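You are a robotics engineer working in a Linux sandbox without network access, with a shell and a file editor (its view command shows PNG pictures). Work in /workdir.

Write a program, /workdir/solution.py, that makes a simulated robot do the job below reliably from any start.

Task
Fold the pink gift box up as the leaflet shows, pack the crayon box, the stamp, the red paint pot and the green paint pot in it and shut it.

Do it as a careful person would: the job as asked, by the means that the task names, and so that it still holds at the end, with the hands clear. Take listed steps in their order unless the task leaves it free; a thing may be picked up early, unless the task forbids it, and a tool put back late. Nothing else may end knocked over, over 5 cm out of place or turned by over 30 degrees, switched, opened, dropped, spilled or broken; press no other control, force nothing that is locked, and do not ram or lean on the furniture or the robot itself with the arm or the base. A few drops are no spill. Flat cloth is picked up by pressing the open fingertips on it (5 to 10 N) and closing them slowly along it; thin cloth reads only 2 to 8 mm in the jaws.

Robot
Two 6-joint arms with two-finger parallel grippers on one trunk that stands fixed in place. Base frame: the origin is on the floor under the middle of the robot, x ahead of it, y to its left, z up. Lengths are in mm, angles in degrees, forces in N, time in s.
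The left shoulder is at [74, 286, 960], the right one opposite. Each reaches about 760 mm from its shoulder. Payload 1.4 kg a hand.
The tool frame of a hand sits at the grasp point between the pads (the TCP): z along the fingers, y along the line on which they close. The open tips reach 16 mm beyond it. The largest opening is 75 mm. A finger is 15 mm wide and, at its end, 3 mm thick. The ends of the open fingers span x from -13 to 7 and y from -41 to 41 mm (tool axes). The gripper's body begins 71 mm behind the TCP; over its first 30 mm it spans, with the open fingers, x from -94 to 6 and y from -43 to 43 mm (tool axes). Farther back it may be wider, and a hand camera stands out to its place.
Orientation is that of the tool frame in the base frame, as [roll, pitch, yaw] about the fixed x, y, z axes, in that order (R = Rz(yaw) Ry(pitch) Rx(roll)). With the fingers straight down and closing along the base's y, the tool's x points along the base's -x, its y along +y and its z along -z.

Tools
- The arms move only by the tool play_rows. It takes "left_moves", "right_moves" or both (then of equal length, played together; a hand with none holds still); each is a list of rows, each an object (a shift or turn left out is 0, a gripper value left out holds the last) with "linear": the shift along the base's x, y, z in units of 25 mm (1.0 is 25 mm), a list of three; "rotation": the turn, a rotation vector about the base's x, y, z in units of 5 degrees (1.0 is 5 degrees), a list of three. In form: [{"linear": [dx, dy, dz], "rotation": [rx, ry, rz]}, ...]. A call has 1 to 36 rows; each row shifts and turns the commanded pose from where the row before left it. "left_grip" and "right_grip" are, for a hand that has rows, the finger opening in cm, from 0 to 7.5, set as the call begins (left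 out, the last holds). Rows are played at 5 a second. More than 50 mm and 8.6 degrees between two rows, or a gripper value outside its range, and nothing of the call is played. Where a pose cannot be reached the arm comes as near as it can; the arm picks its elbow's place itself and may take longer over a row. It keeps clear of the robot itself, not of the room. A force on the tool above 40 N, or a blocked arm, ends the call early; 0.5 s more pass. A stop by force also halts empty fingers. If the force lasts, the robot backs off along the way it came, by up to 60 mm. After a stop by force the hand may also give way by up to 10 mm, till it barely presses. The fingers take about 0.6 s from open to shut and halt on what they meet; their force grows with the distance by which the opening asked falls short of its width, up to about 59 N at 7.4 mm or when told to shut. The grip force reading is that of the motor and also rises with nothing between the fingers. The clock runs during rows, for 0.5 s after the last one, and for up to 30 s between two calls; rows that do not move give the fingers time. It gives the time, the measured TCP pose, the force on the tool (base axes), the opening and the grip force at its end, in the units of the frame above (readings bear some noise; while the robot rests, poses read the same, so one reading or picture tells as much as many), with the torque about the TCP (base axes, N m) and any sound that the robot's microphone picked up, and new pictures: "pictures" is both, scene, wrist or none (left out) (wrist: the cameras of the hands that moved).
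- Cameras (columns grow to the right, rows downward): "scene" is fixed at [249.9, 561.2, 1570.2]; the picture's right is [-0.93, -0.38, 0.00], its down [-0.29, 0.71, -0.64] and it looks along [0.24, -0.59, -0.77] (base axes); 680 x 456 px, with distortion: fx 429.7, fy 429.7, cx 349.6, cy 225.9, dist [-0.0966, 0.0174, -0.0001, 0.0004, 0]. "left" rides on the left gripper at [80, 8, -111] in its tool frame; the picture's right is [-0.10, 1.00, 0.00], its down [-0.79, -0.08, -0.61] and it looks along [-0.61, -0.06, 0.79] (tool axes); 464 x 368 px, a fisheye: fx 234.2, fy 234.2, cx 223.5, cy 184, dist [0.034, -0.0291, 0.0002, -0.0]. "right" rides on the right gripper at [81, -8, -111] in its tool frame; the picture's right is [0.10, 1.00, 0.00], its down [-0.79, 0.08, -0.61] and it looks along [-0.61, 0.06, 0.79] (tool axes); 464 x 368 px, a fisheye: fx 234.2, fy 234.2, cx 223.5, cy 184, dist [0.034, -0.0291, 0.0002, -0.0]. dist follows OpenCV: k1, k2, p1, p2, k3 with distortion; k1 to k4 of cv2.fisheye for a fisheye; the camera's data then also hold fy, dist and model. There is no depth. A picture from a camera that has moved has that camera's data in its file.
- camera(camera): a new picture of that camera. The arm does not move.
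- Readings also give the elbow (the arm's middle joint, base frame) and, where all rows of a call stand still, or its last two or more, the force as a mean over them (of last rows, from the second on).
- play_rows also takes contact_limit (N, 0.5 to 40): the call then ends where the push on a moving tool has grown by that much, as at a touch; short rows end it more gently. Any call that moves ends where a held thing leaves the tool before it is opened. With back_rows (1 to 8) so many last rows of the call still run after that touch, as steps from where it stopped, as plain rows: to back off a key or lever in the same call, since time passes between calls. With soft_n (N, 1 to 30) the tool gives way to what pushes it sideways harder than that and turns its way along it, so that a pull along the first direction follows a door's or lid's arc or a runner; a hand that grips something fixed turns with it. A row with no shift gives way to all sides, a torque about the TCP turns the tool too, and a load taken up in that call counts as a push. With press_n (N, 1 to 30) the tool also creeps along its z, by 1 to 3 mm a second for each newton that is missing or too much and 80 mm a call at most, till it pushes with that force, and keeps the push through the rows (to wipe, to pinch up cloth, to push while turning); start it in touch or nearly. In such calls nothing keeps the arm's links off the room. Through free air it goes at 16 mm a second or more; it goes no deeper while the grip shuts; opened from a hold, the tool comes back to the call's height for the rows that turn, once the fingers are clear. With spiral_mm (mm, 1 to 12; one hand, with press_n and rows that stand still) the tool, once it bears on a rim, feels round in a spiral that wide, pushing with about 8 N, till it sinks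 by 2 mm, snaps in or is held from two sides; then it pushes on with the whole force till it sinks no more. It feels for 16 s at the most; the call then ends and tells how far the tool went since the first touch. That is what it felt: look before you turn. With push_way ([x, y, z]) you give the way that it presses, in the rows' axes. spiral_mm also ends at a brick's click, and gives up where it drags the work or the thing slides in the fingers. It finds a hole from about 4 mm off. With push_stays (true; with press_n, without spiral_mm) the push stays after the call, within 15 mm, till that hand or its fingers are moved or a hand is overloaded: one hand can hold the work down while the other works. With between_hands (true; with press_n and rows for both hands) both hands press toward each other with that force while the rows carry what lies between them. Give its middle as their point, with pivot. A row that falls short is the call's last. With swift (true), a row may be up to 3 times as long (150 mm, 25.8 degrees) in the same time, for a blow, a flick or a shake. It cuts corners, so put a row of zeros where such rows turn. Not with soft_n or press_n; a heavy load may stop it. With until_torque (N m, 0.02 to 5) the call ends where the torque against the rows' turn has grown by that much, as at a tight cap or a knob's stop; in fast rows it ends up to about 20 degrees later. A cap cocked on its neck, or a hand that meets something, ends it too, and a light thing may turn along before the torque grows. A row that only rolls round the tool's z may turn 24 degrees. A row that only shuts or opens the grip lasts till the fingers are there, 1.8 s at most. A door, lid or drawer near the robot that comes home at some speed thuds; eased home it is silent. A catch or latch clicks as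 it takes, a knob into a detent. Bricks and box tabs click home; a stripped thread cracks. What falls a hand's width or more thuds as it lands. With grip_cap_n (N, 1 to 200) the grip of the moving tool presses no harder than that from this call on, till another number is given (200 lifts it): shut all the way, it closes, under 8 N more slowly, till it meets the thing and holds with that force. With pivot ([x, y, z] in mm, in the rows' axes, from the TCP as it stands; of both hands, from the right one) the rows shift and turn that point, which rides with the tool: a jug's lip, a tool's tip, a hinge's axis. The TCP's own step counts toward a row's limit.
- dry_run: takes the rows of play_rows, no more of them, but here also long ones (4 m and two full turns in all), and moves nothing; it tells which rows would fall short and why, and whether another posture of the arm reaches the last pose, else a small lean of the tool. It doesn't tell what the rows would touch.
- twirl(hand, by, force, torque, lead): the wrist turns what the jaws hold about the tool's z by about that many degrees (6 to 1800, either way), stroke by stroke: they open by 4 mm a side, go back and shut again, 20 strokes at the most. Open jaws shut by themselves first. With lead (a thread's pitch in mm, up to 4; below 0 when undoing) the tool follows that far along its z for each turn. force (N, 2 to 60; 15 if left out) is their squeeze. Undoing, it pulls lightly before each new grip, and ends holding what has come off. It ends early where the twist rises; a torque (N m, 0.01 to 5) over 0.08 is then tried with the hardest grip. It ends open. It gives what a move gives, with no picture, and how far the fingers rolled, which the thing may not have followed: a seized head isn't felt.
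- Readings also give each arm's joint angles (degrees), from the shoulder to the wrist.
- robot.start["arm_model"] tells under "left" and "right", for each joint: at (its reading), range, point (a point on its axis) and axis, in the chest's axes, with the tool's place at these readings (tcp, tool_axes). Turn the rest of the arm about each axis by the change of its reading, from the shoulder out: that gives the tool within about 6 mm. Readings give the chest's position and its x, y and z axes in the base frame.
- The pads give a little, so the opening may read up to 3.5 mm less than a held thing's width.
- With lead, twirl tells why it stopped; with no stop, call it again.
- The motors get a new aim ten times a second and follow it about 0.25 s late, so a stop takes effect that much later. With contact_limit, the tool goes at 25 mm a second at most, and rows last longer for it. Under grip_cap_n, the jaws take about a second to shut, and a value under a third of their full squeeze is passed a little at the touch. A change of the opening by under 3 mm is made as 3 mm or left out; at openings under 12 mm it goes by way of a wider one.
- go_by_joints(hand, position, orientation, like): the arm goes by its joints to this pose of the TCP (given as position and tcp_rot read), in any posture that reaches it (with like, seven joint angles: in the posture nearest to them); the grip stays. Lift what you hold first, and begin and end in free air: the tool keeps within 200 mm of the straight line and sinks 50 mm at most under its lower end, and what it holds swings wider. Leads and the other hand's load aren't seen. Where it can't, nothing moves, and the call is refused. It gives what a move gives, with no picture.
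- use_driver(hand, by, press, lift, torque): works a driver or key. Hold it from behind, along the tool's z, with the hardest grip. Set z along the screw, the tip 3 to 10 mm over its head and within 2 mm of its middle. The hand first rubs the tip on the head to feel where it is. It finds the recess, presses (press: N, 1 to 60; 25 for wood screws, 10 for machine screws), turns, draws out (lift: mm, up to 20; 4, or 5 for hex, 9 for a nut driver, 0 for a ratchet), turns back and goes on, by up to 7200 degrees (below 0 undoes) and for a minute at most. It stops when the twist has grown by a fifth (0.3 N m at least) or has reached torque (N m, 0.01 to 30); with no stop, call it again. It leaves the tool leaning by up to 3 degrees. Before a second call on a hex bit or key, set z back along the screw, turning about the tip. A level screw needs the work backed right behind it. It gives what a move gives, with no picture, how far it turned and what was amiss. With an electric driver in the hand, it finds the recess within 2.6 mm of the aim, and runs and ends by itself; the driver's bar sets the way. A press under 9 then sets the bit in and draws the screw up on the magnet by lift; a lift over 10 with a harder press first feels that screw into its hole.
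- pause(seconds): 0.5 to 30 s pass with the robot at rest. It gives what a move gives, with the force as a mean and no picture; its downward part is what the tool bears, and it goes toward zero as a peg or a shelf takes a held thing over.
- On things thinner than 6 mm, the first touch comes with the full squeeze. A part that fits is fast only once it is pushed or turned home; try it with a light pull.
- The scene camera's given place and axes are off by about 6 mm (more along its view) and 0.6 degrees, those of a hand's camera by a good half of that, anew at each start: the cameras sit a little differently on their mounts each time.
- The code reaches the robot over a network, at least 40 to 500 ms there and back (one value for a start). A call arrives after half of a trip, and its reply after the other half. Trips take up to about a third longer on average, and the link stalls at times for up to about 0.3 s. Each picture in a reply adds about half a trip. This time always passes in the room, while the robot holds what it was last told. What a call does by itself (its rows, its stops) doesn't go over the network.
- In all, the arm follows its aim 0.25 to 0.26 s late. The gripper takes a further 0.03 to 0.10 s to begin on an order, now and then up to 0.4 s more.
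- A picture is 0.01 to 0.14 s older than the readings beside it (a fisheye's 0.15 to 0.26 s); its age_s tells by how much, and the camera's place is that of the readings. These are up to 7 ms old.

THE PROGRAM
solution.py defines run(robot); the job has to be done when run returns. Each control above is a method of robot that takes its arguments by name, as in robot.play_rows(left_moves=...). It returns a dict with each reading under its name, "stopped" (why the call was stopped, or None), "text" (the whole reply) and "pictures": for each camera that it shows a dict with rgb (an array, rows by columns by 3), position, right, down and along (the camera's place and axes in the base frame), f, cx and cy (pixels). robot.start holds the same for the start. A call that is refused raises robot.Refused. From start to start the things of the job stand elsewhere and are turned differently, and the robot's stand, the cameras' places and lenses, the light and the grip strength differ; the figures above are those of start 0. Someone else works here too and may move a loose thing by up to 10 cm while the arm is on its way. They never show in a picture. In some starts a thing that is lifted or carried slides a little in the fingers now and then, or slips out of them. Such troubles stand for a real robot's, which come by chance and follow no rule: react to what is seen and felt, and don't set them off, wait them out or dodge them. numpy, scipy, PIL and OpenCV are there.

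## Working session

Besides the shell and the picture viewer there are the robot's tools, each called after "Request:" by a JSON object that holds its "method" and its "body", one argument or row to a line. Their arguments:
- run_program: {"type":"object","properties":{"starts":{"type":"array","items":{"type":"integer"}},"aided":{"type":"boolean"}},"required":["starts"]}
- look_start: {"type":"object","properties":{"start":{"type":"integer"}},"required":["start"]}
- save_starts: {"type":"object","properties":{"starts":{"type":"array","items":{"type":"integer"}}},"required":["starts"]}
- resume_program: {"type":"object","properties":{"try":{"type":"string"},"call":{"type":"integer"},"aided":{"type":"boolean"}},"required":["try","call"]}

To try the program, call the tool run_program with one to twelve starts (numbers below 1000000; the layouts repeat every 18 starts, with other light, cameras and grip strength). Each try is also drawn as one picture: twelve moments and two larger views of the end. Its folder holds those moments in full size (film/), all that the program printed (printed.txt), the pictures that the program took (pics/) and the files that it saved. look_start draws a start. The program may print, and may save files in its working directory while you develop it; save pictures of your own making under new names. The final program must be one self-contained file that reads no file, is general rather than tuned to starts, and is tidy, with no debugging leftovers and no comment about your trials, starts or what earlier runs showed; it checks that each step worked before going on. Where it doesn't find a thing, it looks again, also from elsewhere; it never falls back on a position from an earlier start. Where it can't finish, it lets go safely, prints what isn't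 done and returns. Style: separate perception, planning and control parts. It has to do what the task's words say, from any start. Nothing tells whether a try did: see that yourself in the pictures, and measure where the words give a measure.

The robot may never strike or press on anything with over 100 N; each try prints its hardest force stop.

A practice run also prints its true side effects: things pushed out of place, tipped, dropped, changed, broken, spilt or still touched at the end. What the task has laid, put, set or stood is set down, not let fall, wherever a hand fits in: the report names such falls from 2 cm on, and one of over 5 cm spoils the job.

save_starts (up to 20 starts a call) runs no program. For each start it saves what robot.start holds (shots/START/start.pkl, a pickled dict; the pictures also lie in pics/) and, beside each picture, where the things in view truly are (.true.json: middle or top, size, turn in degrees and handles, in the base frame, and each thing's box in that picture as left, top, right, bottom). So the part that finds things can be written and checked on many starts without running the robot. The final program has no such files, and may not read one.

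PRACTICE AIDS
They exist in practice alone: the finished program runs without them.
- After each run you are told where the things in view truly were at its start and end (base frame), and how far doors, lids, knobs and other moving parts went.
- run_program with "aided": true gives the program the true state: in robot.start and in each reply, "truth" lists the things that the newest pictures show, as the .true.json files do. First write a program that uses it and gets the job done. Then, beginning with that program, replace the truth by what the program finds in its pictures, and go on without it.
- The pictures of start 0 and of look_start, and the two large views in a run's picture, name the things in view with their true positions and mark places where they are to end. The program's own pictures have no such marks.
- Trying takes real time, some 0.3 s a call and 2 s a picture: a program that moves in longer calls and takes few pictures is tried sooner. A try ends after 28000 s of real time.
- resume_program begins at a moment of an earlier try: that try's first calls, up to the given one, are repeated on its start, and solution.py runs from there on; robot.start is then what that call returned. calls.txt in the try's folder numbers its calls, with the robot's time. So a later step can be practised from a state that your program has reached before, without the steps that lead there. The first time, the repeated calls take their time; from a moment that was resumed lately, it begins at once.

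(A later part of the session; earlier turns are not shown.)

```bash
cd /workdir; cat src/2_plan.py
```

```text
# ======================================================================================
# Planning: the hands' paths, in the box frame
# ======================================================================================

TIP = vec(0, 0, 16)
BASE_FRAME = np.zeros(3)
SQUEEZE = 12

# A spot of the tool is at a point, with the tool in an attitude, and the tool exerts a force through a bearing spot.
Station = namedtuple('Station', 'point attitude spot force bearing', defaults=(TIP, None, None))
# One move through stations, with the jaws' opening, the longest step, the grip's cap and rows of rest at its end.
Stroke = namedtuple('Stroke', 'stations gap pace cap rest', defaults=(None, 45, 200, 0))

FLAP_DEPTHS = {'side': 45.3, 'wing': 36.8, 'flap': 35.8, 'top': 48.9}


def attitude(camera, toward=(0, 1), lean=0):
    """Fingers down, with the camera on one side of them and the hand leaning toward a side."""
    x = vec(camera[0], camera[1], 0)
    return turn(lean * np.cross(UP, vec(toward[0], toward[1], 0))) @ np.column_stack([x, np.cross(-UP, x), -UP])


def pad(tool, side, gap):
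    """The tip of the pad of the finger that is on this side."""
    return vec(0, np.sign(tool[:2, 1] @ side[:2]) * gap / 2, 16)


def placed(station, box):
    """The pose of the tool at a station, in the base frame."""
    rotation = rot_z(box[2]) @ station.attitude
    return vec(box[0], box[1], TABLE) + rot_z(box[2]) @ station.point - rotation @ station.spot, rotation


def least_margin(strokes, hand, box):
    return min(joint_margin(placed(station, box), hand) for stroke in strokes for station in stroke.stations)


def within_reach(station, hand, box):
    """The station, with the hand leaning toward its shoulder as far as it takes to get there."""
    toward = rot_z(-box[2]) @ unit((shoulder(hand) - placed(station, box)[0]) * [1, 1, 0])
    leaning = [station._replace(attitude=turn(lean * np.cross(UP, toward)) @ station.attitude)
               for lean in range(0, 25, 4)]
    return max(leaning, key=lambda choice: min(joint_margin(placed(choice, box), hand), 8))


def crease_of(name):
    """A point on the crease of a panel whose parent lies flat, the way out from it, and the panel's depth."""
    _, point, out = HINGES[name]
    return vec(*point, CARD / 2), vec(*out, 0), FLAP_DEPTHS[name.strip('-+')]


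PINCH_LEAN, PINCH_GRIP = 25, 18
PINCH_STALL = 138       # the fold beyond which closing jaws would drag the pinning finger along


def pinch_round(name, angle, end, side, force):
    """One finger pins the card while the other draws the panel's edge up and over by a lean of the hand.

    Once the panel stands high enough the jaws overfold it to end; an upright one is also pressed down by leaning
    back. Gives the strokes and whether they overfold it.
    """
    origin, out, depth = crease_of(name)
    back = min(50, 70 - depth * cos_sin(angle)[0])
    heel, press = origin - out * back + UP * CARD / 2, -UP * force

    def rise(lean):
        return np.degrees(np.arcsin(min(0.95, cos_sin(angle)[1] + back / depth * cos_sin(lean)[1])))

    def span(lean, above):
        return min(depth * cos_sin(above)[0] + back * cos_sin(lean)[0], 75)

    def pinned(lean, gap, force=None, share=0.0, shift=0):
        tool = attitude(side * np.cross(out, UP), -out, lean)
        spot = pad(tool, -out, gap)
        return Station(heel + shift, tool, spot, force, spot * [1, 1 - 2 * share, 1])

    last, upright = rise(PINCH_LEAN) > 56, angle >= 60
    gap = span(PINCH_LEAN, rise(PINCH_LEAN)) - (2 if last else 7)
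    if upright:
        gap = span(PINCH_LEAN, angle - PINCH_LEAN)
    elif last:
        gap = max(gap, span(PINCH_LEAN, 56) - 2)

    def held(lean):
        return gap if upright else max(gap, span(lean, rise(lean)))

    strokes = [Stroke([pinned(-2.5, 75, shift=UP * z) for z in (22 + depth * cos_sin(angle)[1], 8)], 75),
               Stroke([pinned(-2.5, 75, press * k, 0.4) for k in (0, 0.05, 0.2, 0.5, 1)], pace=20),
               Stroke([pinned(-2.5, held(0), press, 0.2)], gap, 30, PINCH_GRIP),
               Stroke([pinned(lean, held(lean), press) for lean in np.linspace(0, PINCH_LEAN, 10)[1:]],
                      None, 49, PINCH_GRIP)]
    if last:
        fold = PINCH_STALL if upright else end
        shut = (CARD / 2 * (1 + cos_sin(fold)[0]) + back * cos_sin(fold)[1]) / cos_sin(fold - PINCH_LEAN)[1]
        strokes += [Stroke([pinned(PINCH_LEAN, g, press - 2 * out)], g, 8, PINCH_GRIP)
                    for g in np.linspace(gap, shut, int(np.ceil((gap - shut) / 13)) + 1)[1:]]
    if upright:
        radius = np.linalg.norm([back, CARD / 2] - shut * cos_sin(PINCH_LEAN) * [1, -1])
        for fold in np.linspace(PINCH_STALL, end, 3)[1:]:
            run, height = radius * cos_sin(fold - 3) + [back, -CARD / 2]
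            g, lean = np.hypot(run, height), np.degrees(np.arctan2(height, run))
            strokes.append(Stroke([pinned(lean, g, press, 0.35)], g, 15, PINCH_GRIP, 1))
        strokes += [Stroke([], cap=PINCH_GRIP, rest=30), Stroke([pinned(PINCH_LEAN, shut, press * 0.8, 0.1)], shut, 25)]
    elif last:
        strokes[-1] = strokes[-1]._replace(rest=8)
    wide = 68 if last else 75
    return strokes + [Stroke([pinned(20, wide, press * 0.6)], wide, 49),
                      Stroke([pinned(15, wide, -3 * UP), pinned(15, wide, shift=12 * UP),
                              pinned(0, wide, shift=75 * UP)], pace=40)], last


def drag(box, shift):
    """The open fingertips press on the flat blank and take it along by this shift. In the base frame."""
    start, tool = vec(*box[:2], CARD), attitude((0, 1))
    goal, press = start + shift, -12 * UP
    return [Stroke([Station(start + UP * z, tool) for z in (60, 8)], 60),
            Stroke([Station(start, tool, force=press * k) for k in (0, 0.3, 1)], pace=20),
            Stroke([Station(goal, tool, force=press + 4 * unit(shift))], pace=15, rest=1),
            Stroke([Station(goal, tool, force=press * 0.3)] + [Station(goal + UP * z, tool) for z in (10, 80)], 75, 30)]


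def wall_grip(name, angle, side, height):
    """The station at which the jaws are on the two faces of a raised side wall, this far from its crease."""
    origin, out, _ = crease_of(name)
    angle = np.clip(angle, 84, 96)
    return Station(origin + height * (cos_sin(angle) @ [out, UP]), attitude((0, side), out, 90 - angle))


def slide_path(grip, box, goals):
    """Stations in the base frame that take the gripped box through these places."""
    stations = []
    for goal in goals:
        for place in np.linspace(box, goal, int(abs((goal - box) / [40, 40, 8]).max()) + 2)[1:]:
            stations.append(Station(vec(*place[:2], 0) + rot_z(place[2]) @ grip.point, rot_z(place[2]) @ grip.attitude))
        box = goal
    return stations


def gripped_box(grip, station, near):
    """Where the box is if the hand has it in this grip at this station in the base frame."""
    yaw = near[2] + turn_of(rot_z(-near[2]) @ station.attitude @ grip.attitude.T)[2]
    return vec(*(station.point - rot_z(yaw) @ grip.point)[:2], yaw)


def hold_down(place, tool, force):
    """The shut jaws press on the box's floor: the strokes that begin the hold, and those that end it."""
    point = vec(*place, CARD)
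    above = [Station(point - tool[:, 2] * away, tool) for away in (100, 12)]
    pressing = [Station(point, tool, force=-UP * force * k) for k in (0, 0.1, 0.25, 0.5, 0.75, 1)]
    return [Stroke(above, 0), Stroke(pressing, pace=25)], [Stroke(pressing[::-2] + above[::-1], pace=35)]


def brace(force, shut=61):
    """One finger pins the floor and the other sets a side upright, as a stop for the front wall.

    Gives the strokes that begin the hold, and those that end it.
    """
    tool, heel = attitude((0, -1), (-0.17, -0.985), 25), vec(28, -45, CARD)

    def pinning(gap, z=0, share=None):
        return Station(heel + UP * z, tool, pad(tool, vec(-1, 0), gap) + [6, 0, 0],
                       None if share is None else -UP * force * share)

    above = [pinning(75, z) for z in (100, 12)]
    pressing = [pinning(75, 0, share) for share in (0, 0.1, 0.25, 0.5, 0.75, 1)]
    return ([Stroke(above, 75), Stroke(pressing, pace=25), Stroke([pinning(shut, 0, 1)], shut, 8, 14)],
            [Stroke(pressing[-1:], 75), Stroke(pressing[::-2] + above[::-1], pace=35)])


def ear_fold(name, side_angle, ear_angle):
    """One finger swings an ear in. Then the jaws pinch it toward its side wall.

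    A back ear is pinched tighter and longer: if it stands out over the back wall, that jams under it.
    """
    across, along = (1 if name[-1] == '+' else -1), (1 if 'front' in name else -1)
    tool, wide = attitude((0, along), (0, along), 25), 52
    shut, rest = (14, 2) if 'front' in name else (10, 15)

    def behind(angle, clear, push, gap=wide):
        angles = {'side' + name[-1]: side_angle, name: angle}
        flat = vec(across * 116, along * np.interp(angle, [20, 90], [117 + 4 * along, 109 + 2 * along]), -clear)
        point = panel_point(name, flat, angles)
        inward = panel_point(name, flat + UP, angles) - point
        return Station(vec(*point[:2], 13), tool, pad(tool, vec(-across, 0), gap + 3) - [4, 0, 0],
                       push * inward * [1, 1, 0])

    def astride(gap, y):
        return Station(vec(across * (87 + 25 * cos_sin(side_angle)[0]), along * y, 13), tool,
                       pad(tool, vec(across, 0), gap), vec(0, -along, 0))

    def raised(station, z):
        return station._replace(point=station.point + UP * z)

    first, last, begun = behind(ear_angle, 26, 0, 0), behind(75, 16, 0, 40), min(ear_angle + 15, 60)
    return [Stroke([raised(first, 70), raised(first, 30), first], 0), Stroke([behind(begun, 8, 1)], wide, 12),
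            Stroke([behind(angle, 8, 2) for angle in np.linspace(begun, 90, 5)[1:]], pace=15),
            Stroke([astride(34, 66)], 34, 12, 20), Stroke([astride(24, 60)], 24, 8, 20),
            Stroke([astride(shut, 56)], shut, 8, 20, rest), Stroke([astride(30, 62)], 30),
            Stroke([astride(34, 84), last, raised(last, 85)], 40, 25)]


def strip_edge(angles):
    """Y and Z of the free edge of the strip that becomes the front wall."""
    return panel_point('inner', (0, 170.2, 0), angles)[1:]


def strip_lift(angles, force):
    """A pad pushes on the strip's edge and lifts it by friction, till it springs back no lower than a fingertip."""
    tool, edge = attitude((1, 0), (0, 1), 10), strip_edge(angles)
    spot = pad(tool, vec(0, 1), 44) - [3, 0, 0]
    bite = min(edge[1], 10)
    start = vec(0, edge[0] + 12, edge[1] - bite)
    ground = -UP * (3 if bite < 10 else 0)
    first, lifting = np.degrees(np.arctan2(edge[1], edge[0] - 76.5)), []
    for angle in np.linspace(first + 2, 72, 14):
        out, up = np.interp(angle, [5, 30], [93, 89]) * cos_sin(angle)
        push = np.interp(angle, [15, 50], [force, 4.5])
        lifting.append(Station(vec(0, 76.5 + out, up - bite), tool, spot, vec(0, -push, 1)))
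    clear = lifting[-1]._replace(force=None)
    return [Stroke([Station(start + UP * z, tool, spot) for z in (70, 15)], 44),
            Stroke([Station(start, tool, spot, ground)], pace=20, rest=1),
            Stroke([Station(start - [0, 12, 0], tool, spot, ground / 2 - [0, push, 0]) for push in (2, 5, force)],
                   pace=15, rest=1),
            Stroke(lifting, pace=15),
            Stroke([clear, clear._replace(point=vec(0, 135, 85)), clear._replace(point=vec(0, 170, 115))], 60, 25)]


def on_strip(point, lean, gap, force=None):
    """The tip of the finger nearer to the box's middle is at a point (Y, Z) and exerts a force (Y, Z)."""
    tool = attitude((1, 0), (0, 1), lean)
    return Station(vec(0, *point), tool, pad(tool, vec(0, -1), gap + 3) - [3, 0, 0],
                   None if force is None else vec(0, *force))


def wall_raise(angles):
    """One finger pushes the lifted strip up against its stop; the other trails outside."""
    start = np.maximum(strip_edge(angles) + [14, -20], 24)
    first = np.degrees(np.arctan2(start[1], start[0] - 76.5))
    rising = [on_strip([76.5, CARD / 2] + np.interp(angle, [first, first + 25], [84, 63]) * cos_sin(angle), 26, 46,
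                       3 * cos_sin(angle + 90) - [0, 1]) for angle in np.linspace(min(first + 5, 70), 80, 5)]
    return [Stroke([on_strip(start + [25, 50], 26, 46), on_strip(start, 26, 46)], 46, 40), Stroke(rising, pace=20)]


def bent_wall_raise(angles):
    """The same for a strip that is bent already. Gives the strokes and the bend that they leave it with."""
    def touch(front, push=None, clear=0):
        more = 0.4 * (front - angles['front'])
        posed = {'front': front, 'top': min(angles['top'] + more, 88), 'inner': angles['inner'] + more}
        return on_strip(panel_point('inner', (0, 152, -2.8 - clear), posed)[1:], 22, 46,
                        push and push * cos_sin(min(sum(posed.values()) + 65, 250)))

    first, last = angles['front'], 86
    rising = [touch(front, push) for front, push in np.linspace([first, 1], [last, 6], 6)]
    return ([Stroke([touch(first, clear=55), touch(first, clear=12)], 46, 35), Stroke(rising, pace=12)],
            min(angles['top'] + angles['inner'] + 0.8 * (last - first), 140))


def wall_roll(first):
    """That finger lays the strip over the ears and swings it home, while the other comes to back the wall.

    It bears close to the wall's top at first, so that the outer crease is overfolded before the inner one gives.
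    """
    def tip(bend, flat):
        posed = {'front': 90, 'top': min(0.88 * bend, 88), 'inner': bend - min(0.88 * bend, 88)}
        return panel_point('inner', (0, flat, -2.8), posed)[1:]

    strokes = []
    for bend in np.arange(164, first - 8, -8)[::-1]:
        lean = np.interp(bend, [80, 165], [24, 0])
        gap = 46 if bend < 75 else (76 - tip(max(bend - 12, 90), 157)[0]) / cos_sin(lean)[0]
        push = np.interp(bend, [12, 28, 90, 108], [4, 7, 10, 11]) * cos_sin(180 + bend)
        down = np.interp(bend, [110, 140], [0, 6])
        bearing = tip(bend, np.interp(bend, [0, 108, 150], [141, 146, 158]))
        strokes.append(Stroke([on_strip(bearing, lean, gap, np.minimum(push, [0, -down]) - [1, 0])], gap, 12, 50))
    return strokes


def astride_wall(z):
    """The open jaws are about the doubled wall, with their tips at this height."""
    return on_strip((52, z), 0, 25, (0, -3))


def wall_squeeze():
    """The jaws shut on the foot of the doubled wall, which brings its tabs over their slots."""
    return [Stroke([on_strip((59, 10), 0, 17, (0, -2))], 17, 8, 50),
            Stroke([on_strip((67, 10), 0, 9, (0, -1))], 0, 8, 50, 2)]


def wall_seat():
    """Pushing down while their grip eases, the jaws drag the tabs into the slots."""
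    return ([Stroke([on_strip((67, 7), 0, 9, (0, -push)) for push in (8, 17, 25)], 0, 20, 50, 1)]
            + [Stroke([], 0, cap=cap, rest=3) for cap in (32, 22, 13)])


def wall_release():
    return [Stroke([on_strip((67, 5), 0, 9, (0, -1))], 0, 25, 13), Stroke([], 30),
            Stroke([on_strip((56.5, z), 0, 30) for z in (12, 110)], pace=30)]


def wall_press(force):
    """Both fingertips press on the front wall's top, over the tabs."""
    tool, top, spot = attitude((0, 1)), vec(0, 72, 48), TIP + [2, 0, 0]
    above = [Station(top + UP * z, tool, spot) for z in (35, 8)]
    pressing = [Station(top, tool, spot, -UP * force * k) for k in (0.1, 0.3, 0.6, 1)]
    return [Stroke(above, 70), Stroke(pressing, pace=15, rest=2), Stroke(pressing[::-2] + above[::-1], pace=35)]


def lid_lift(angles):
    """The jaws take the flap by its faces and lift the lid, till it springs back no lower than a fingertip."""
    def gripping(back, reach=19, force=None):
        posed = {'back': back, 'lid': angles['lid'], 'flap': angles['flap']}
        return Station(panel_point('flap', (0, -264.7 - reach, 0), posed),
                       attitude((1, 0), (0, 1), sum(posed.values()) - 90), force=force)

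    first, eased = angles['back'], 17
    lifting = [gripping(back, force=1.5 * UP) for back in np.linspace(first, 44, 6)[1:]]
    return [Stroke([gripping(first, 78), gripping(first, 50)], 32), Stroke([gripping(first)], pace=12),
            Stroke([], 0, cap=20), Stroke(lifting, pace=35, cap=20, rest=1),
            Stroke([gripping(eased)], pace=35, cap=20), Stroke([], 60), Stroke([gripping(eased, 70)], pace=35)]


LID_TOOL = attitude((1, 0), (0, 1), -30)
LID_GAP = 70
TUCK_SLOPE = 159        # the lid's slope at which the flap's edge swings in just above the front wall


def on_lid(slope, gap, push=0.0, clear=0.0):
    """The leading finger bears on the lid, with back wall and lid bent by slope in all.

    Shut fingers stay near its edge. Open ones move toward its hinge, so that the other comes behind the back wall.
    """
    back, bearing = min(0.88 * slope, 89), max(slope, 72)
    edge = panel_point('lid', (0, -264.7, -CARD / 2), {'back': back, 'lid': slope - back})
    inset = np.interp(slope, [95, 125], [28, 89 if gap else 33]) * vec(0, *cos_sin(-bearing))
    return Station(edge + inset - clear * vec(0, *cos_sin(90 - bearing)), LID_TOOL,
                   pad(LID_TOOL, vec(0, 1), gap + 5) + [2, 0, 0], push * vec(0, *cos_sin(90 - slope)))


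def lid_approach(slope, gap):
    behind = on_lid(slope, gap, clear=24)
    return [Stroke([behind._replace(point=behind.point - 70 * LID_TOOL[:, 2]), behind], gap, 40)]


def lid_push(first, last, gap, push=2):
    slopes = np.linspace(first, last, int(abs(last - first) / 8) + 2)[1:]
    return [Stroke([on_lid(slope, gap, push) for slope in slopes], pace=25, rest=1)]


def astride_lid(y, slope, forward, down):
    """One fingertip, at this Y, holds the lid down to this slope, while the other one backs the box."""
    hinge = panel_point('lid', (0, -121.6, 0), {'back': 87})
    z = hinge[2] + CARD / 2 + 62 * np.tan(np.radians(180 - slope))
    return Station(vec(0, y, z), LID_TOOL, pad(LID_TOOL, vec(0, 1), LID_GAP) + [2, 0, 0], vec(0, forward, -down))


def lid_press(y):
    """That fingertip presses the lid home and keeps it there while the creases settle. Then the hand leaves."""
    clear = astride_lid(y - 3, 178, 0, 0)
    return [Stroke([astride_lid(y, 180, 1, down) for down in (7, 11)], pace=10, rest=35),
            Stroke([astride_lid(y, 180, 0, 4), clear], pace=12),
            Stroke([clear._replace(point=clear.point - away * LID_TOOL[:, 2]) for away in (25, 110)], pace=25)]


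def fence(y, z):
    """The shut fingers, leaning away from the box, have their tips here."""
    tool = attitude((1, 0), (0, 1), 45)
    return Station(vec(0, y, z), tool, pad(tool, vec(0, -1), 6) + [2, 0, 0])


def shoehorn(y, push=0.0):
    """The shut fingers stand upright just above the front wall, and their side bears on the flap's edge."""
    tool = attitude((1, 0), (0, 1), np.interp(y, [66, 84], [12, 0]))
    return Station(vec(0, y, 55), tool, TIP + [2, 0, 0], vec(0, -push, -0.2 * push))


def flap_tuck(depth):
    """The shoehorn's Y, the lid's slope and the flap's push: first the flap is bent in, then the lid is lowered."""
    bending = [(y, TUCK_SLOPE, np.interp(y, [66, 86], [3.5, 0])) for y in (92, 84, 77, 71, depth + 1, depth)]
    return bending + [(depth, slope, 3.5) for slope in range(TUCK_SLOPE + 3, 175, 3)]


def grasp(good, heading):
    camera = cos_sin(heading)
    return attitude(camera, camera, good.lean)


def holding(good, place, tool, force=None):
    """The jaws are about a thing whose foot is at this place."""
    return Station(place + UP * good.grip, tool, TIP + [2, 0, 0], force)


def pick_up(good, place, tool):
    """The strokes that take a thing from above and lift it."""
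    above, grip, lifted = (holding(good, place + UP * z, tool) for z in (50, 0, 62 - place[2]))
    return [Stroke([above], min(good.width + 24, 75), rest=1), Stroke([grip], pace=20, rest=1),
            Stroke([], 0, cap=SQUEEZE, rest=3), Stroke([lifted], pace=30, cap=SQUEEZE)]


def best_grasp(thing, others, box):
    """The attitude in which the right hand takes a thing with its fingers clear of the others and of the box's walls.

    To reach a thing that lies far off, the hand leans toward its shoulder as little as will do.
    """
    good, place, yaw = thing
    pivot = np.cross(UP, unit((shoulder('right') - place) * [1, 1, 0]))

    def room(finger):
        to_wall = abs((abs(in_box(finger, box)) - [86, 74]).max())
        return min([22, to_wall] + [np.linalg.norm(finger - other.place[:2]) - 20 for other in others])

    def merit(heading, lean):
        fingers = place[:2] + np.outer([-1, 1], cos_sin(heading + 90)) * (good.width / 2 + 14)
        margin = least_margin(pick_up(good, place, turn(lean * pivot) @ grasp(good, heading)), 'right', BASE_FRAME)
        return (min(map(room, fingers)) + np.interp(margin, [-10, 7, 18, 50], [-100, 7, 18, 22])
                - abs(wrap(heading - 180)) / 45 - 1.5 * lean)

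    choices = [(heading + yaw, lean) for heading in range(0, 360, good.period or 30) for lean in range(0, 17, 4)]
    heading, lean = max(choices, key=lambda choice: merit(*choice))
    return turn(lean * pivot) @ grasp(good, heading)


def put_down(good, box, gap):
    """The strokes that set a thing, held with this gap, at its place in the box, and those that leave it there."""
    def over(z, force=None):
        return holding(good, vec(*good.place, CARD + z), grasp(good, 0), force)

    return ([Stroke([over(62)], pace=35, cap=SQUEEZE),
             Stroke([over(12), over(0, -2.5 * UP)], pace=18, cap=SQUEEZE, rest=1)],
            [Stroke([over(0)], max(gap, good.width) + 9, rest=1),
             Stroke([over(35), within_reach(over(70), 'right', box)], pace=30, rest=1)])


def is_packed(thing, box):
    """Whether a thing lies in the box, clear of where the flap and wings go and of the other things' places."""
    good, turned = thing.good, thing.yaw - box[2] if thing.good.period else 0
    centre = in_box(thing.place, box)
    half = (abs(cos_sin(turned)) * good.length + abs(cos_sin(turned + 90)) * good.width) / 2
    overlaps = [(half + vec(other.length, other.width) / 2 - abs(centre - other.place)).min()
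                for other in GOODS.values() if other.place != good.place]
    return (abs(centre - [0, -5]) + half < [79, 63]).all() and max(overlaps) < 5


def viewpoints(target, hand, box, height=120):
    """Reachable stations from which the hand's camera sees a point, the best reachable first."""
    stations = [Station(vec(*(target - 45 * cos_sin(heading)), height), attitude(cos_sin(heading)))
                for heading in range(0, 360, 45)]
    margins = [joint_margin(placed(station, box), hand) for station in stations]
    return [stations[i] for i in np.argsort(margins)[::-1] if margins[i] > 9]


def box_places(edge):
    """The ways (x, y, yaw) that the box is slid, within the arms' reach and with its near panels on the table."""
    x, pivot, close = max(385, edge + 140), max(345, edge + 100), max(358, edge + 60)
    return {'wing': [vec(x, 380, 0)],
            'turn': [vec(x - 10, 380, -20), vec(pivot, 350, -55), vec(pivot, 300, -125), vec(x, 220, -170),
                     vec(x, 200, -180)],
            'front': [vec(close, 135, -180)], 'pack': [vec(close, 55, -180)]}


def overhead(x, y, z, heading=180):
    return [Stroke([Station(vec(x, y, z), attitude(cos_sin(heading)))], 75, rest=1)]
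```

```bash
cd /workdir; cat src/3_act.py; cat dev/h.py | head -150
```

```text
# ======================================================================================
# Control: playing strokes on soft arms
# ======================================================================================

LONGEST_PULL = 0.085    # m by which a command may lie beyond the tool before the arm counts as blocked


class Halted(Trouble):
    """A move ended early."""


class Arms:
    """Moves the hands to true poses, allowing for the arms' estimated errors and for their give."""

    def __init__(self, robot, estimate):
        self.robot, self.estimate, self.readings = robot, estimate, robot.start
        self.command = {hand: self.read_pose(hand) for hand in HANDS}
        self.holds, self.adrift, self.clicks = {}, set(), 0

    def read_pose(self, hand):
        roll, pitch, yaw = self.readings[hand + '_tcp_rot']
        return vec(*self.readings[hand + '_position']), rot_z(yaw) @ rot_y(pitch) @ rot_x(roll)

    def joints(self, hand):
        return inverse(self.read_pose(hand), hand)

    def gap(self, hand):
        return self.readings[hand + '_finger_gap']

    def station(self, hand, box, spot=TIP):
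        """Where the hand is, in the frame of this box."""
        position, rotation = self.estimate.tool_pose(self.joints(hand), hand)
        back = rot_z(-box[2])
        return Station(back @ (position + rotation @ spot - [box[0], box[1], TABLE]), back @ rotation, spot)

    def picture(self, camera):
        """A picture is older than the readings, so it is taken once the hands have come to rest."""
        for _ in range(4):
            before, self.readings = self.readings, self.robot.pause(seconds=0.5)
            if all(np.allclose(before[hand + '_position'], self.readings[hand + '_position'], 0, 2) for hand in HANDS):
                break
        return View(self.robot.camera(camera=camera)['pictures'][camera])

    def settle(self, hand):
        """A stop leaves the commanded pose known only roughly. In free air a move by the joints makes it exact."""
        if hand in self.adrift:
            pose, now = self.read_pose(hand), self.readings
            with suppress(self.robot.Refused):
                self.readings = self.robot.go_by_joints(
                    hand=hand, position=list(now[hand + '_position']), orientation=list(now[hand + '_tcp_rot']),
                    like=list(now[hand + '_joint angles']))
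                self.command[hand] = pose
                self.adrift.remove(hand)

    def aim(self, hand, station, box):
        """The pose to command so that the hand truly is at the station and exerts its force."""
        position, rotation = wanted = placed(station, box)
        for _ in range(3):
            reached = self.estimate.tool_pose(inverse((position, rotation), hand), hand)
            position, rotation = position + wanted[0] - reached[0], wanted[1] @ reached[1].T @ rotation
        q = inverse((position, rotation), hand)
        if station.force is not None:
            bearing = station.spot if station.bearing is None else station.bearing
            give = lever_arms(q, hand, position + rotation @ bearing) @ rot_z(box[2]) @ station.force / JOINT_STIFFNESS
            pull = np.linalg.norm(give @ lever_arms(q, hand, position))
            q = q + np.degrees(give) * min(1, LONGEST_PULL / (pull + 1e-9))
        return forward(np.clip(q, JOINT_LOW, JOINT_HIGH), hand)

    def _rows(self, hand, poses, pace):
        """The pose after each row on the way through these poses. Wide turns follow the joints, without sinking."""
        rows, last = [], self.command[hand]
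        for pose in poses:
            between = []
            if np.linalg.norm(turn_of(pose[1] @ last[1].T)) > 25:
                floor = [-np.inf, -np.inf, min(last[0][2], pose[0][2])]
                joints = np.linspace(inverse(last, hand), inverse(pose, hand), 5)[1:-1]
                between = [(np.maximum(p, floor), r) for p, r in (forward(q, hand) for q in joints)]
            for step in between + [pose]:
                shift, rotation = step[0] - last[0], turn_of(step[1] @ last[1].T)
                count = int(max(np.linalg.norm(shift) / pace, np.linalg.norm(rotation) / 8.4)) + 1
                rows += [(last[0] + shift * k, turn(rotation * k) @ last[1]) for k in np.linspace(0, 1, count + 1)[1:]]
                last = step
        return rows

    def _call(self, hand, rows, stroke):
        """Plays up to 36 rows, keeps track of the commanded poses, and gives the reason for an early end, if any."""
        starts, other = [self.command[hand]] + rows, other_hand(hand)
        moves = [{'linear': ((b[0] - a[0]) / 25).tolist(), 'rotation': (turn_of(b[1] @ a[1].T) / 5).tolist()}
                 for a, b in zip(starts, rows)]
        grip = {} if stroke.gap is None else {hand + '_grip': float(np.clip(stroke.gap, 0, 75)) / 10}
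        resting = self.read_pose(other)
        try:
            self.readings = self.robot.play_rows(**{hand + '_moves': moves}, **grip, grip_cap_n=stroke.cap)
        except self.robot.Refused as refusal:
            return str(refusal)
        self.clicks += self.readings['text'].count('click')
        if self.readings['stopped']:
            self.command, self.adrift = {hand: self.read_pose(hand), other: resting}, set(HANDS)
            return self.readings['stopped']
        short = re.search(r'out of reach.*?row (\d+)', self.readings['text'])
        if short:
            pressing = np.linalg.norm(self.readings[hand + '_ft_force']) > 10
            self.command[hand] = starts[int(short[1]) - 1] if pressing else self.read_pose(hand)
            self.adrift.add(hand)
            return 'out of reach'
        self.command[hand] = rows[-1]
        return None

    def _send(self, hand, poses, stroke):
        """Goes through commanded poses. A stop slackens the other hand too, so its hold is then taken up again."""
        other = other_hand(hand)
        held = self.command[other]
        rows = self._rows(hand, poses, stroke.pace) + [poses[-1]] * stroke.rest
        for first in range(0, len(rows), 36):
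            stopped = self._call(hand, rows[first:first + 36], stroke)
            if stopped:
                if other in self.holds and self.command[other] is not held:
                    self._call(other, self._rows(other, [held], 20)[:36], Stroke([]))
                return stopped
        return None

    def play(self, hand, strokes, box=None, carrying=False):
        """Plays strokes that are given in the frame of the box as it is estimated, or of another one."""
        box = self.estimate.box if box is None else box
        for stroke in strokes:
            poses = [self.aim(hand, station, box) for station in stroke.stations] or [self.command[hand]]
            for tries_left in range(4, -1, -1):
                stopped = self._send(hand, poses, stroke)
                if not stopped:
                    break
                if carrying or 'left the tool' not in stopped or not tries_left:
                    raise Halted(f'the {hand} hand was halted ({stopped})')
                poses = poses[np.argmin([np.linalg.norm(pose[0] - self.command[hand][0]) for pose in poses]):]

    def hold(self, hand, begin, end):
        """Begins a hold, which lasts till let_go plays the strokes that end it."""
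        self.play(hand, begin)
        self.holds[hand] = end

    def let_go(self, hand):
        self.play(hand, self.holds.pop(hand, []))

    def _make_up(self, hand, goal, box, extra, most):
        """Where the hand has got to, and the extra force that makes up for most of its lag."""
        position, rotation = self.read_pose(hand)
        levers = lever_arms(self.joints(hand), hand, position + rotation @ goal.spot) @ rot_z(box[2])
        here = self.station(hand, box, goal.spot).point
        extra = extra + 0.8e-3 * np.linalg.solve(levers.T @ (levers / JOINT_STIFFNESS[:, None]), goal.point - here)
        return here, extra * min(1, most / (np.linalg.norm(extra) + 1e-9))

    def steer(self, hand, stations, extra, most=6):
        """Goes to one station after another, making up for each lag at the next. Gives the extra force so learnt."""
        for goal in stations:
            self.play(hand, [Stroke([goal._replace(force=goal.force + extra)], pace=10, rest=1)])
            extra = self._make_up(hand, goal, self.estimate.box, extra, most)[1]
        return extra

    def follow(self, hand, strokes, most=11):
        """Pushes along strokes of one station each, against a load that is known only roughly.

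        The aim stays two stations ahead of the hand, and a hand that lags pushes harder, by up to most.
        Tells whether it got to the end.
        """
        box, extra, reached, stuck = self.estimate.box, np.zeros(3), 0, 0
        path = [stroke.stations[0] for stroke in strokes]
        while stuck < 7:
            ahead = min(reached + 2, len(path) - 1)
            goal = path[ahead]
            self.play(hand, [strokes[ahead]._replace(stations=[goal._replace(force=goal.force + extra)])])
            if ahead == len(path) - 1:
                return True
            here, extra = self._make_up(hand, goal, box, extra, most)
            gain = np.argmin([np.linalg.norm(station.point - here) for station in path[reached:ahead + 2]])
            reached, stuck = reached + gain, 0 if gain else stuck + 1
        return False

    def withdraw(self, hand, gap):
        """Opens the jaws and lifts the hand straight up from where it is."""
        here = self.station(hand, BASE_FRAME)
        above = within_reach(here._replace(point=vec(*here.point[:2], max(here.point[2] + 30, 90))), hand, BASE_FRAME)
        for stroke in Stroke([here._replace(point=here.point + 2 * UP)], gap), Stroke([above], pace=25):
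            with suppress(Halted):
                self.play(hand, [stroke], BASE_FRAME)

    def attempt(self, hand, strokes, box=None, gap=None):
        """Plays the strokes and tells whether they ran through. If not, the hand is withdrawn with that gap."""
        try:
            self.play(hand, strokes, box)
        except Halted:
            self.withdraw(hand, gap)
            return False
        return True
"""practice harness: loads src/*.py, spies on the robot, keeps checkpoints"""
import glob,pickle,time,sys,os,threading
for _f in sorted(glob.glob('/workdir/src/[0-9]_*.py')):exec(compile(open(_f).read(),_f,'exec'))
import builtins
cv2.setNumThreads(1)
LOUD=[True]
def print(*a,**k):
    t=' '.join(map(str,a))
    if LOUD[0] or any(w in t for w in('TROUBLE','WATCHDOG','calls','!!')):builtins.print(*a,**k)
    if not LOUD[0]:
        with open('log.txt','a') as f:builtins.print(*a,file=f)
np.set_printoptions(precision=1,suppress=True,linewidth=170)
TN={'front':'front wall','top':'wall top','inner':'inner wall','back':'back wall','lid':'lid','flap':'lid flap'}
for _m,_w in(('-','right'),('+','left')):TN.update({'side'+_m:_w+' side','front ear'+_m:_w+' front ear','back ear'+_m:_w+' back ear','wing'+_m:_w+' lid wing'})
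SH={n:''.join(w[0] for w in n.strip('+-').split())+n[-1] if n[-1] in'+-' else n for n in PANELS}
def watchdog(spy,total,idle=400):
    t0=time.time()
    def w():
        for _ in range(100000):
            time.sleep(2)
            if time.time()-t0>total or time.time()-spy.beat>idle:
                print('WATCHDOG',flush=True);import faulthandler;faulthandler.dump_traceback(sys.stderr)
                import _thread;_thread.interrupt_main();time.sleep(20);os._exit(3)
    threading.Thread(target=w,daemon=True).start()
def key(r):return np.r_[r['t']*.3,r['left_position'],r['right_position'],r['left_finger_gap']*.3,r['right_finger_gap']*.3]
class Spy:
    def __init__(s,robot,total=1500):
        s.r=robot;s.start=robot.start;s.Refused=robot.Refused;s.last=robot.start;s.truth={};s.fresh={};s.job=None;s.beat=time.time();s.n=0;s.blob=None;s.snaps=0
        s.note(robot.start);watchdog(s,total);s.f=open('ck.pkl','wb');s.mock=type(robot).__name__=='Mock'
    def note(s,r):
        s.beat=time.time()
        if 'left_position' in r:s.last=r
        if r.get('truth'):s.fresh={x['name']:x for x in r['truth']};s.truth.update(s.fresh)
    def keep(s):
        j=s.job
        if j is None:return
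        blob=pickle.dumps(({k:v for k,v in j.__dict__.items() if k not in('arms','estimate')},j.estimate.__dict__,s.truth))
        pickle.dump((key(s.last),{k:v for k,v in j.arms.__dict__.items() if k not in('robot','estimate','readings')},None if blob==s.blob else blob,{k:v for k,v in s.last.items() if k not in('pictures','truth','arm_model')}),s.f);s.blob=blob;s.f.flush()
    def __getattr__(s,name):
        def call(**k):
            s.keep();r=getattr(s.r,name)(**k);s.note(r);s.n+=1
            for l in r['text'].split('\n'):
                if ':' not in l[:26] and 'joints allow' not in l and l.strip() and name!='camera' or any(w in l for w in('sound','click','reach','short','heard')):print('   >>',s.n,l[:170])
            if name=='camera' and not s.mock:
                p=dict(r['pictures'][k['camera']]);p['rgb']=cv2.imencode('.png',p['rgb'])[1]
                pickle.dump(dict(cam=k['camera'],pic=p,last={k:v for k,v in s.last.items() if k!='pictures'},truth=s.truth,est=s.job.estimate.__dict__),open('snap%03d.pkl'%s.snaps,'wb'))
            s.snaps+=name=='camera'
            return r
        return call
    def restore(s,run):
        best=None
        for e in records(run):
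            d=abs(e[0]-key(s.start)).max()
            if best is None or d<=best[0]+1e-6:best=(d,e)
        j=s.job;a,b,t=pickle.loads(best[1][2]);j.__dict__.update(a);j.estimate.__dict__.update(b);j.arms.__dict__.update(best[1][1]);s.truth={**t,**s.truth};print('restored %.1f'%best[0])
def records(run):
    f=open(min(glob.glob('/workdir/runs/%s*/ck.pkl'%(run if type(run)==str else '%03d_'%run)),key=len),'rb');blob=None
    for _ in range(5000):
        try:e=pickle.load(f)
        except EOFError:return
        blob=e[2] or blob;yield e[0],e[1],blob,e[3]
_aim=Arms.aim
def _aim2(s,hand,station,box):
    m=joint_margin(placed(station,box),hand)
    if m<2:print('   MARGIN',hand,round(m,1),station.point,inverse(placed(station,box),hand))
    return _aim(s,hand,station,box)
Arms.aim=_aim2
def balls(pose,hand):
    P=arm_chain(inverse(pose,hand),hand)[0];B=[np.c_[pose[0]+HAND_BALLS[:,:3]@pose[1].T,HAND_BALLS[:,3]]]
    for a,b,r in((1,2,42),(2,3,36),(3,4,36)):B.append(np.c_[np.linspace(P[a],P[b],8),np.full(8,r)])
    return np.vstack(B)
def apart(L,R):
    a,b=balls(L,'left'),balls(R,'right');return (np.linalg.norm(a[:,None,:3]-b[None,:,:3],axis=-1)-a[:,None,3]-b[None,:,3]).min()
_rows0=Arms._rows
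def _rows2(s,hand,poses,pace):
    rows=_rows0(s,hand,poses,pace)
    if DevJob.spy.mock:
        o=s.command['left' if hand=='right' else 'right'];m=999
        for P,R in rows:m=min(m,apart((P,R),o) if hand=='left' else apart(o,(P,R)))
        if m<int(os.environ.get('NEAR',15)):print('   NEAR',hand,[f.name for f in __import__('traceback').extract_stack() if '4_job' in f.filename or 'solution' in f.filename][2:],round(m),P)
    return rows
Arms._rows=_rows2
_mk=Arms._make_up
def _mk2(s,hand,goal,box,extra,most):
    here,ex=_mk(s,hand,goal,box,extra,most);j=DevJob.spy.job
    if not j.spy.mock:
        print('   f',hand[0],here.round(),'lag',(goal.point-here).round(),'F',(goal.force+extra)[1:],'gap %.0f gf %.0f'%(s.gap(hand),s.readings[hand+'_gripper_force']))
        j.nf=getattr(j,'nf',0)+1
        if getattr(j,'watch',None) and j.nf%j.watch[1]==0:j.true('',j.watch[0])
    return here,ex
Arms._make_up=_mk2
_ma=Estimate._match
def _ma2(s,view,arm):
    r=_ma(s,view,arm);s.quality=r[1];return r
Estimate._match=_ma2
def true_box(T):b=T['pink gift box'];return vec(*b['centre'][:2],b['yaw']-180)
class DevJob(Job):
    def __init__(s,robot,run=None,total=1500):
        spy=Spy(robot,total);super().__init__(spy);spy.job=s;DevJob.spy=spy
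        if run is not None and robot.start['t']>0:spy.restore(run)
    def glance(s,hand):
        E=s.estimate;un=[n for k in E.unsure for n in k]
        if s.spy.mock:E.unsure.clear();s.arms.clicks+=1;return True
        ok=super().glance(hand);T=s.spy.truth;txt=''
        if T:
            e=E.box-true_box(T);e[2]=wrap(e[2]);F=s.spy.fresh;txt=str(e)
            for n in PANELS:
                a=F.get('pink gift box '+TN[n],{}).get('now')
                if a is not None and(n in un or abs(a-E.angle(n))>4):txt+=' %s %.0f/%.0f'%(SH[n],E.angle(n),a)
        else:txt=str(E.box)+' '.join(' %s %.0f'%(SH[n],E.angle(n)) for n in un)
        print(' see%d'%(s.spy.snaps-1),'t%.0f'%s.spy.last['t'],hand[0],'ok' if ok else 'NO','%.2f'%E.quality,txt,'?%s'%list(E.unsure) if E.unsure else '');return ok
    def spot(s,name,near,reach):
        if s.spy.mock:
            t=s.spy.truth[name];k=s.__dict__.setdefault('mk',{}).setdefault(name,[vec(*t['centre'][:2],8),t['yaw']])
            if near[1]>-20 and reach<100:k[:]=[near,s.estimate.box[2]]
            s.seen[name]=Thing(GOODS[name],*k)
            return s.seen[name]
        r=super().spot(name,near,reach);t=s.spy.fresh.get(name)
        print(' spot%d'%(s.spy.snaps-1),'t%.0f'%s.spy.last['t'],name[:5],r and('TOPPLED '*(r.good!=GOODS[name])+'%s %d %s'%(r[1],r[2],in_box(r[1],s.estimate.box) if r[1][1]>-30 else '')),'err %s %.0f'%(r[1][:2]-t['centre'][:2],wrap(r[2]-t['yaw'],GOODS[name].period or 1)) if t and r else '',t and'true %s tilt %s'%(t['centre'],t.get('tilt')));return r
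    drops=None
    def carry(s,good,picking):
        g=Arms.gap
        if s.spy.mock:Arms.gap=lambda s,h:good.width
        tool=picking[1].stations[0].attitude;print('  carry',good.rim,'tool z',tool[:,2]*57.3,'margin %.0f'%least_margin(picking,'right',BASE_FRAME))
        if s.drops is not None and good.place not in s.drops:
            s.drops.append(good.place);rng=np.random.default_rng(int(s.spy.last['t']*10));A=s.arms
            try:
                A.play('right',picking,BASE_FRAME,carrying=True)
                a=picking[3].stations[0];b=put_down(good,s.estimate.box,40)[0][0].stations[0];box=s.estimate.box
                topple=good.period==0 and rng.random()<.6;k=rng.uniform(.1,.55) if topple else rng.uniform(.2,.95)
                p=a.point*(1-k)+k*vec(*on_table(b.point[:2],box),b.point[2]);tool=grasp(good,180)
                if topple:tool=rot_x(rng.uniform(50,62))@tool;p=p+UP*15
                A.play('right',[Stroke([a._replace(point=p,attitude=tool)],pace=35,cap=SQUEEZE)],BASE_FRAME,carrying=True)
                A.play('right',[Stroke([],good.width+14,rest=3)]);print('  FORCED DROP',topple,'%.2f'%k,p,in_box(p,box))
                if topple:A.play('right',[Stroke([a._replace(point=p+UP*30,attitude=grasp(good,180))],pace=35)],BASE_FRAME)
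            except Halted as e:print('  drop halted',e)
            A.withdraw('right',good.width+16);Arms.gap=g;return False
        r=super().carry(good,picking);Arms.gap=g
        return r
    def true(s,tag='',cam='scene',adopt=False):
        if not s.spy.truth:return
        s.spy.camera(camera=cam);F=s.spy.fresh;T=s.spy.truth
        A={n:F['pink gift box '+TN[n]]['now'] for n in PANELS if 'pink gift box '+TN[n] in F}
        print(' TRUE%d'%(s.spy.snaps-1),tag,true_box(T),'z',T['pink gift box']['centre'][2],' '.join('%s=%.0f'%(SH[n],a) for n,a in A.items() if abs(a-getattr(s,'shown',{}).get(n,0))>.9))
        s.shown={**getattr(s,'shown',{}),**{n:a for n,a in A.items() if abs(a-getattr(s,'shown',{}).get(n,0))>.9}}
        if adopt:
            for n,a in A.items():s.estimate.panel_moved(n,a,spread=1);s.estimate.unsure.pop((n,),None)
    def lower_lid(s):print('  -- lower_lid call',s.spy.n);super().lower_lid();s.true('lowered')
    def tuck_flap(s,d):print('  -- tuck',d,'call',s.spy.n);super().tuck_flap(d);s.true('pressed','right')
    def lid_is_shut(s):
```

```bash
cd /workdir; cat dev/harness_drop.py; for s in 103 113 117; do echo "=========== $s"; grep -v '^   f ' runs/081_start$s/log.txt | cut -c1-200 | wc -l; done; echo; grep -v '^   f ' runs/081_start103/log.txt | cut -c1-170 | awk '/packing|carry|spot/{p=1} p' | head -70
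```

```text
import sys
sys.path.insert(0,'/workdir/dev')
from h import *
def plan(j):
    c=true_box(j.spy.truth)[:2]
    if min(np.linalg.norm(c-p) for p in([461,213],[438,107]))>4:j.drops=[]
    for _,step in j.steps():
        s=step.__name__
        print('==',s,'call',j.spy.n,'t',j.spy.last['t'])
        j.watch={'fold_front_wall':('right',4),'shut_lid':('right',2)}.get(s)
        j.carry_out(step);j.watch=None;j.true(s)
    j.stand_clear();j.spy.pause(seconds=20);j.true('later')
def run(robot):main(robot,plan,None,4000,False)
=========== 103
153
=========== 113
91
=========== 117
105

 spot93 t774 green [ 510.  -246.5    8. ] 0  err [-17.   -2.5] 0 true [527.0, -244.0, 763.0] tilt 0
 spot94 t778 green [ 511.5 -245.     8. ] 0  err [-15.5  -1. ] 0 true [527.0, -244.0, 763.0] tilt 0
  carry green tool z [ 14.8  -0.  -55.3] margin 46
 see95 t793 r ok 0.75 [-15.3   3.5  -0.7] 
 spot96 t795 green [398.4  29.2   2.6] 0 [-41.5  28.5] err [-16.6   3.2] 0 true [415.0, 26.0, 758.0] tilt 0
 spot97 t799 stamp [ 422.9 -218.8    8. ] 3  err [-16.1  -0.8] 1 true [439.0, -218.0, 758.0] tilt 0
  carry wood tool z [ 14.8   0.8 -55.3] margin 58
   >> 555 stopped in row 2 (right hand): the held thing left the tool; the commanded pose is now the measured one
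 spot98 t810 stamp [ 418.4 -218.8    8. ] 87  err [-17.6  -0.8] -3 true [436.0, -218.0, 758.0] tilt 0
 spot99 t813 stamp [ 418.4 -218.8    8. ] 0  err [-17.6  -0.8] 0 true [436.0, -218.0, 758.0] tilt 0
  carry wood tool z [ 14.8   0.  -55.3] margin 58
 see100 t829 r ok 0.77 [-16.9   2.3  -0.7] 
 spot101 t830 stamp [353.8  26.3   2.6] 87 [ 1.5 30. ] err [-17.2   1.3] -4 true [371.0, 25.0, 753.0] tilt 0
 spot102 t834 red p [ 498.3 -168.7    8. ] 0  err [-17.7   0.3] 0 true [516.0, -169.0, 763.0] tilt 0
  carry red tool z [ 14.8  -0.  -55.3] margin 45
 see103 t850 r ok 0.80 [-16.8   0.9  -0.7] 
 spot104 t852 red p [306.4  26.1   2.6] 0 [49.  28.5] err [-16.6   1.1] 0 true [323.0, 25.0, 758.0] tilt 0
 spot105 t857 crayo [ 592.9 -196.4    8. ] 102  err [-9.1 -2.4] 1 true [602.0, -194.0, 757.0] tilt 0
  carry yellow tool z [  4.   -0.2 -57.2] margin -10
   MARGIN right -10.2 [ 592.9 -196.4   63. ] [ 16.3  79.1  13.8  83.4  91.3 -85.8]
 spot106 t870 crayo None  true [599.0, -196.0, 774.0] tilt 90
 spot107 t876 crayo [ 612.5 -192.5    8. ] 102  err [13.5  3.5] 0 true [599.0, -196.0, 774.0] tilt 90
 spot108 t882 crayo None  true [599.0, -196.0, 774.0] tilt 90
 spot109 t888 crayo [ 611.  -192.5    8. ] 105  err [12.   3.5] 3 true [599.0, -196.0, 774.0] tilt 90
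 spot110 t893 crayo None  true [599.0, -196.0, 774.0] tilt 90
 spot111 t899 crayo [ 612.5 -192.5    8. ] 102  err [13.5  3.5] 0 true [599.0, -196.0, 774.0] tilt 90
 spot112 t905 crayo None  true [599.0, -196.0, 774.0] tilt 90
 spot113 t911 crayo [ 611.5 -192.5    8. ] 102  err [12.5  3.5] 0 true [599.0, -196.0, 774.0] tilt 90
 spot114 t916 crayo None  true [599.0, -196.0, 774.0] tilt 90
 spot115 t921 crayo [ 611.  -188.5    8. ] 105  err [12.   7.5] 3 true [599.0, -196.0, 774.0] tilt 90
 spot116 t927 crayo None  true [599.0, -196.0, 774.0] tilt 90
 spot117 t933 crayo [ 612.5 -192.5    8. ] 102  err [13.5  3.5] 0 true [599.0, -196.0, 774.0] tilt 90
 spot118 t938 crayo None  true [599.0, -196.0, 774.0] tilt 90
 spot119 t944 crayo [ 611.  -192.5    8. ] 102  err [12.   3.5] 0 true [599.0, -196.0, 774.0] tilt 90
 spot120 t950 crayo [ 583.5 -202.5    8. ] 90  err [-15.5  -6.5] -12 true [599.0, -196.0, 774.0] tilt 90
 spot121 t953 crayo None  true [599.0, -196.0, 774.0] tilt 90
 spot122 t958 crayo [ 611.  -188.5    8. ] 105  err [12.   7.5] 3 true [599.0, -196.0, 774.0] tilt 90
 spot123 t964 crayo None  true [599.0, -196.0, 774.0] tilt 90
 spot124 t969 crayo [ 611.  -192.5    8. ] 102  err [12.   3.5] 0 true [599.0, -196.0, 774.0] tilt 90
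TROUBLE the crayon box could not be packed
calls 654 t 969.2 real 1755 cpu 33
```

```bash
cd /workdir; grep -v '^   f ' runs/081_start113/log.txt | cut -c1-200 | awk '/== fold_front_ears/{p=1} p' | head -70
```

```text
== fold_front_ears call 247 t 365.3
 see39 t374 r ok 0.93 [-3.3 -0.4  0.2] 
 see40 t379 r ok 0.96 [-3.9 -0.9 -0. ] 
 see41 t384 r ok 0.99 [-3.1  0.7  0.1] 
 see42 t388 r ok 0.92 [-3.5 -0.   0.2] 
 see43 t395 l ok 0.97 [-3.9 -0.6  0.1] 
 see44 t406 l ok 0.97 [-4.2 -2.5  0.1] top 7/5 
 see45 t409 l ok 0.85 [-4.8 -2.4 -0.1] 
 see46 t418 r ok 0.90 [-4.  -1.5 -0.1] 
 see47 t430 r ok 0.91 [-3.6 -1.8 -0.2] fe- 85/83 
 see48 t433 r ok 0.84 [-4.2  0.2 -0.4] 
 see49 t445 r ok 0.89 [-3.8 -0.6 -0.5] fe+ 84/82 
   v r tip [  3.5 158.9  75.2] lean [ 0.3 10.6] F [ 1.6  1.  -0.2] gap 43.9 gf 0.1 t449
 see50 t450 r ok 0.93 [-3.1 -0.4 -0.7] 
   v r tip [  2.5 159.2  21.1] lean [ 0.2 10.6] F [-4.6 -4.7 -1.1] gap 43.9 gf 0.0 t452
   v r tip [  5.  162.2   3.6] lean [-0.4  9.9] F [1.8 0.5 4.1] gap 43.6 gf 0.0 t453
   v r tip [  2.6 143.3   5.3] lean [ 0.1 11.5] F [1.3 8.6 0.4] gap 44.2 gf 3.3 t455
   v r tip [ 2.4 67.4 93.4] lean [ 1.2 13.3] F [ 3.8  5.3 -0.8] gap 43.9 gf 0.8 t458
   v r tip [  4.1 147.8 115.5] lean [-0.   9.7] F [ 6.5  5.2 -1.4] gap 60.1 gf 0.0 t460
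 see51 t461 r ok 0.88 [-2.8 -0.1 -0.6] front 32/31 
 TRUE52 fold_front_ears [ 373.  137. -180.] z 741.0 front=31 top=8 inner=2 s+=81 fe-=83 fe+=82
== fold_front_wall call 314 t 461.4
 see53 t469 l ok 0.85 [-5.1 -0.8 -0.6] 
 TRUE54  [ 372.  137. -180.] z 741.0 front=91 top=45 inner=12 s-=81 s+=89 fe-=97 fe+=96
 TRUE55  [ 372.  137. -180.] z 741.0 top=99 inner=16 s-=91 fe-=92 fe+=90
 TRUE56  [ 372.  137. -180.] z 741.0 top=98 inner=56 fe-=90
   wall_seat r tip [ 3.5 70.1 13.6] lean [-0.4  1. ] F [-9.1 -8.7  0.9] gap 8.6 gf 44.3 t498
 TRUE57 wall_seat [ 372.  137. -180.] z 741.0 top=70 inner=110 s-=88
   >> 349 heard: click, click
   wall_release r tip [ 4.7 71.7  4. ] lean [-0.3  0.7] F [ 1.3 -0.1 19.4] gap 9.2 gf 15.3 t505
 TRUE58 wall_release [ 372.  137. -180.] z 741.0 front=90 top=81 inner=99
  squeezed True
 TRUE59 before park [ 372.  137. -180.] z 742.0 inner=98
 see60 t519 r ok 0.89 [-3.2  1.3 -0.1] front 89/89 top 76/81 inner 103/98 fe- 85/90 fe+ 84/90 
 see61 t524 r ok 0.75 [-4.5  2.2  0. ] top 76/81 inner 103/98 fe- 85/90 fe+ 84/90 
 TRUE62 fold_front_wall [ 372.  137. -180.] z 742.0 top=89 inner=90
== raise_back_wall call 366 t 529.5
 see63 t534 r ok 0.88 [-2.3  1.  -0.3] 
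 see64 t544 r ok 0.88 [-4.2 -0.9 -0.3] 
 see65 t548 r ok 0.87 [-4.5 -0.2 -0.5] 
 see66 t556 l ok 0.84 [-5.  -1.5 -0.5] 
 see67 t572 l ok 0.69 [-2.4  0.1  0.1] be- 1/92 
 see68 t574 l ok 0.74 [-3.6 -1.  -0.1] be- 1/92 
 see69 t589 l ok 0.52 [-3.6 -1.5 -0. ] be- 0/96 
 see70 t592 l ok 0.74 [-4.  -1.8 -0.1] be- 1/96 
 see71 t607 l ok 0.54 [-2.9 -1.   0.2] be- 0/99 
TROUBLE the back ear- does not stay in
calls 421 t 606.6 real 1148 cpu 16
```

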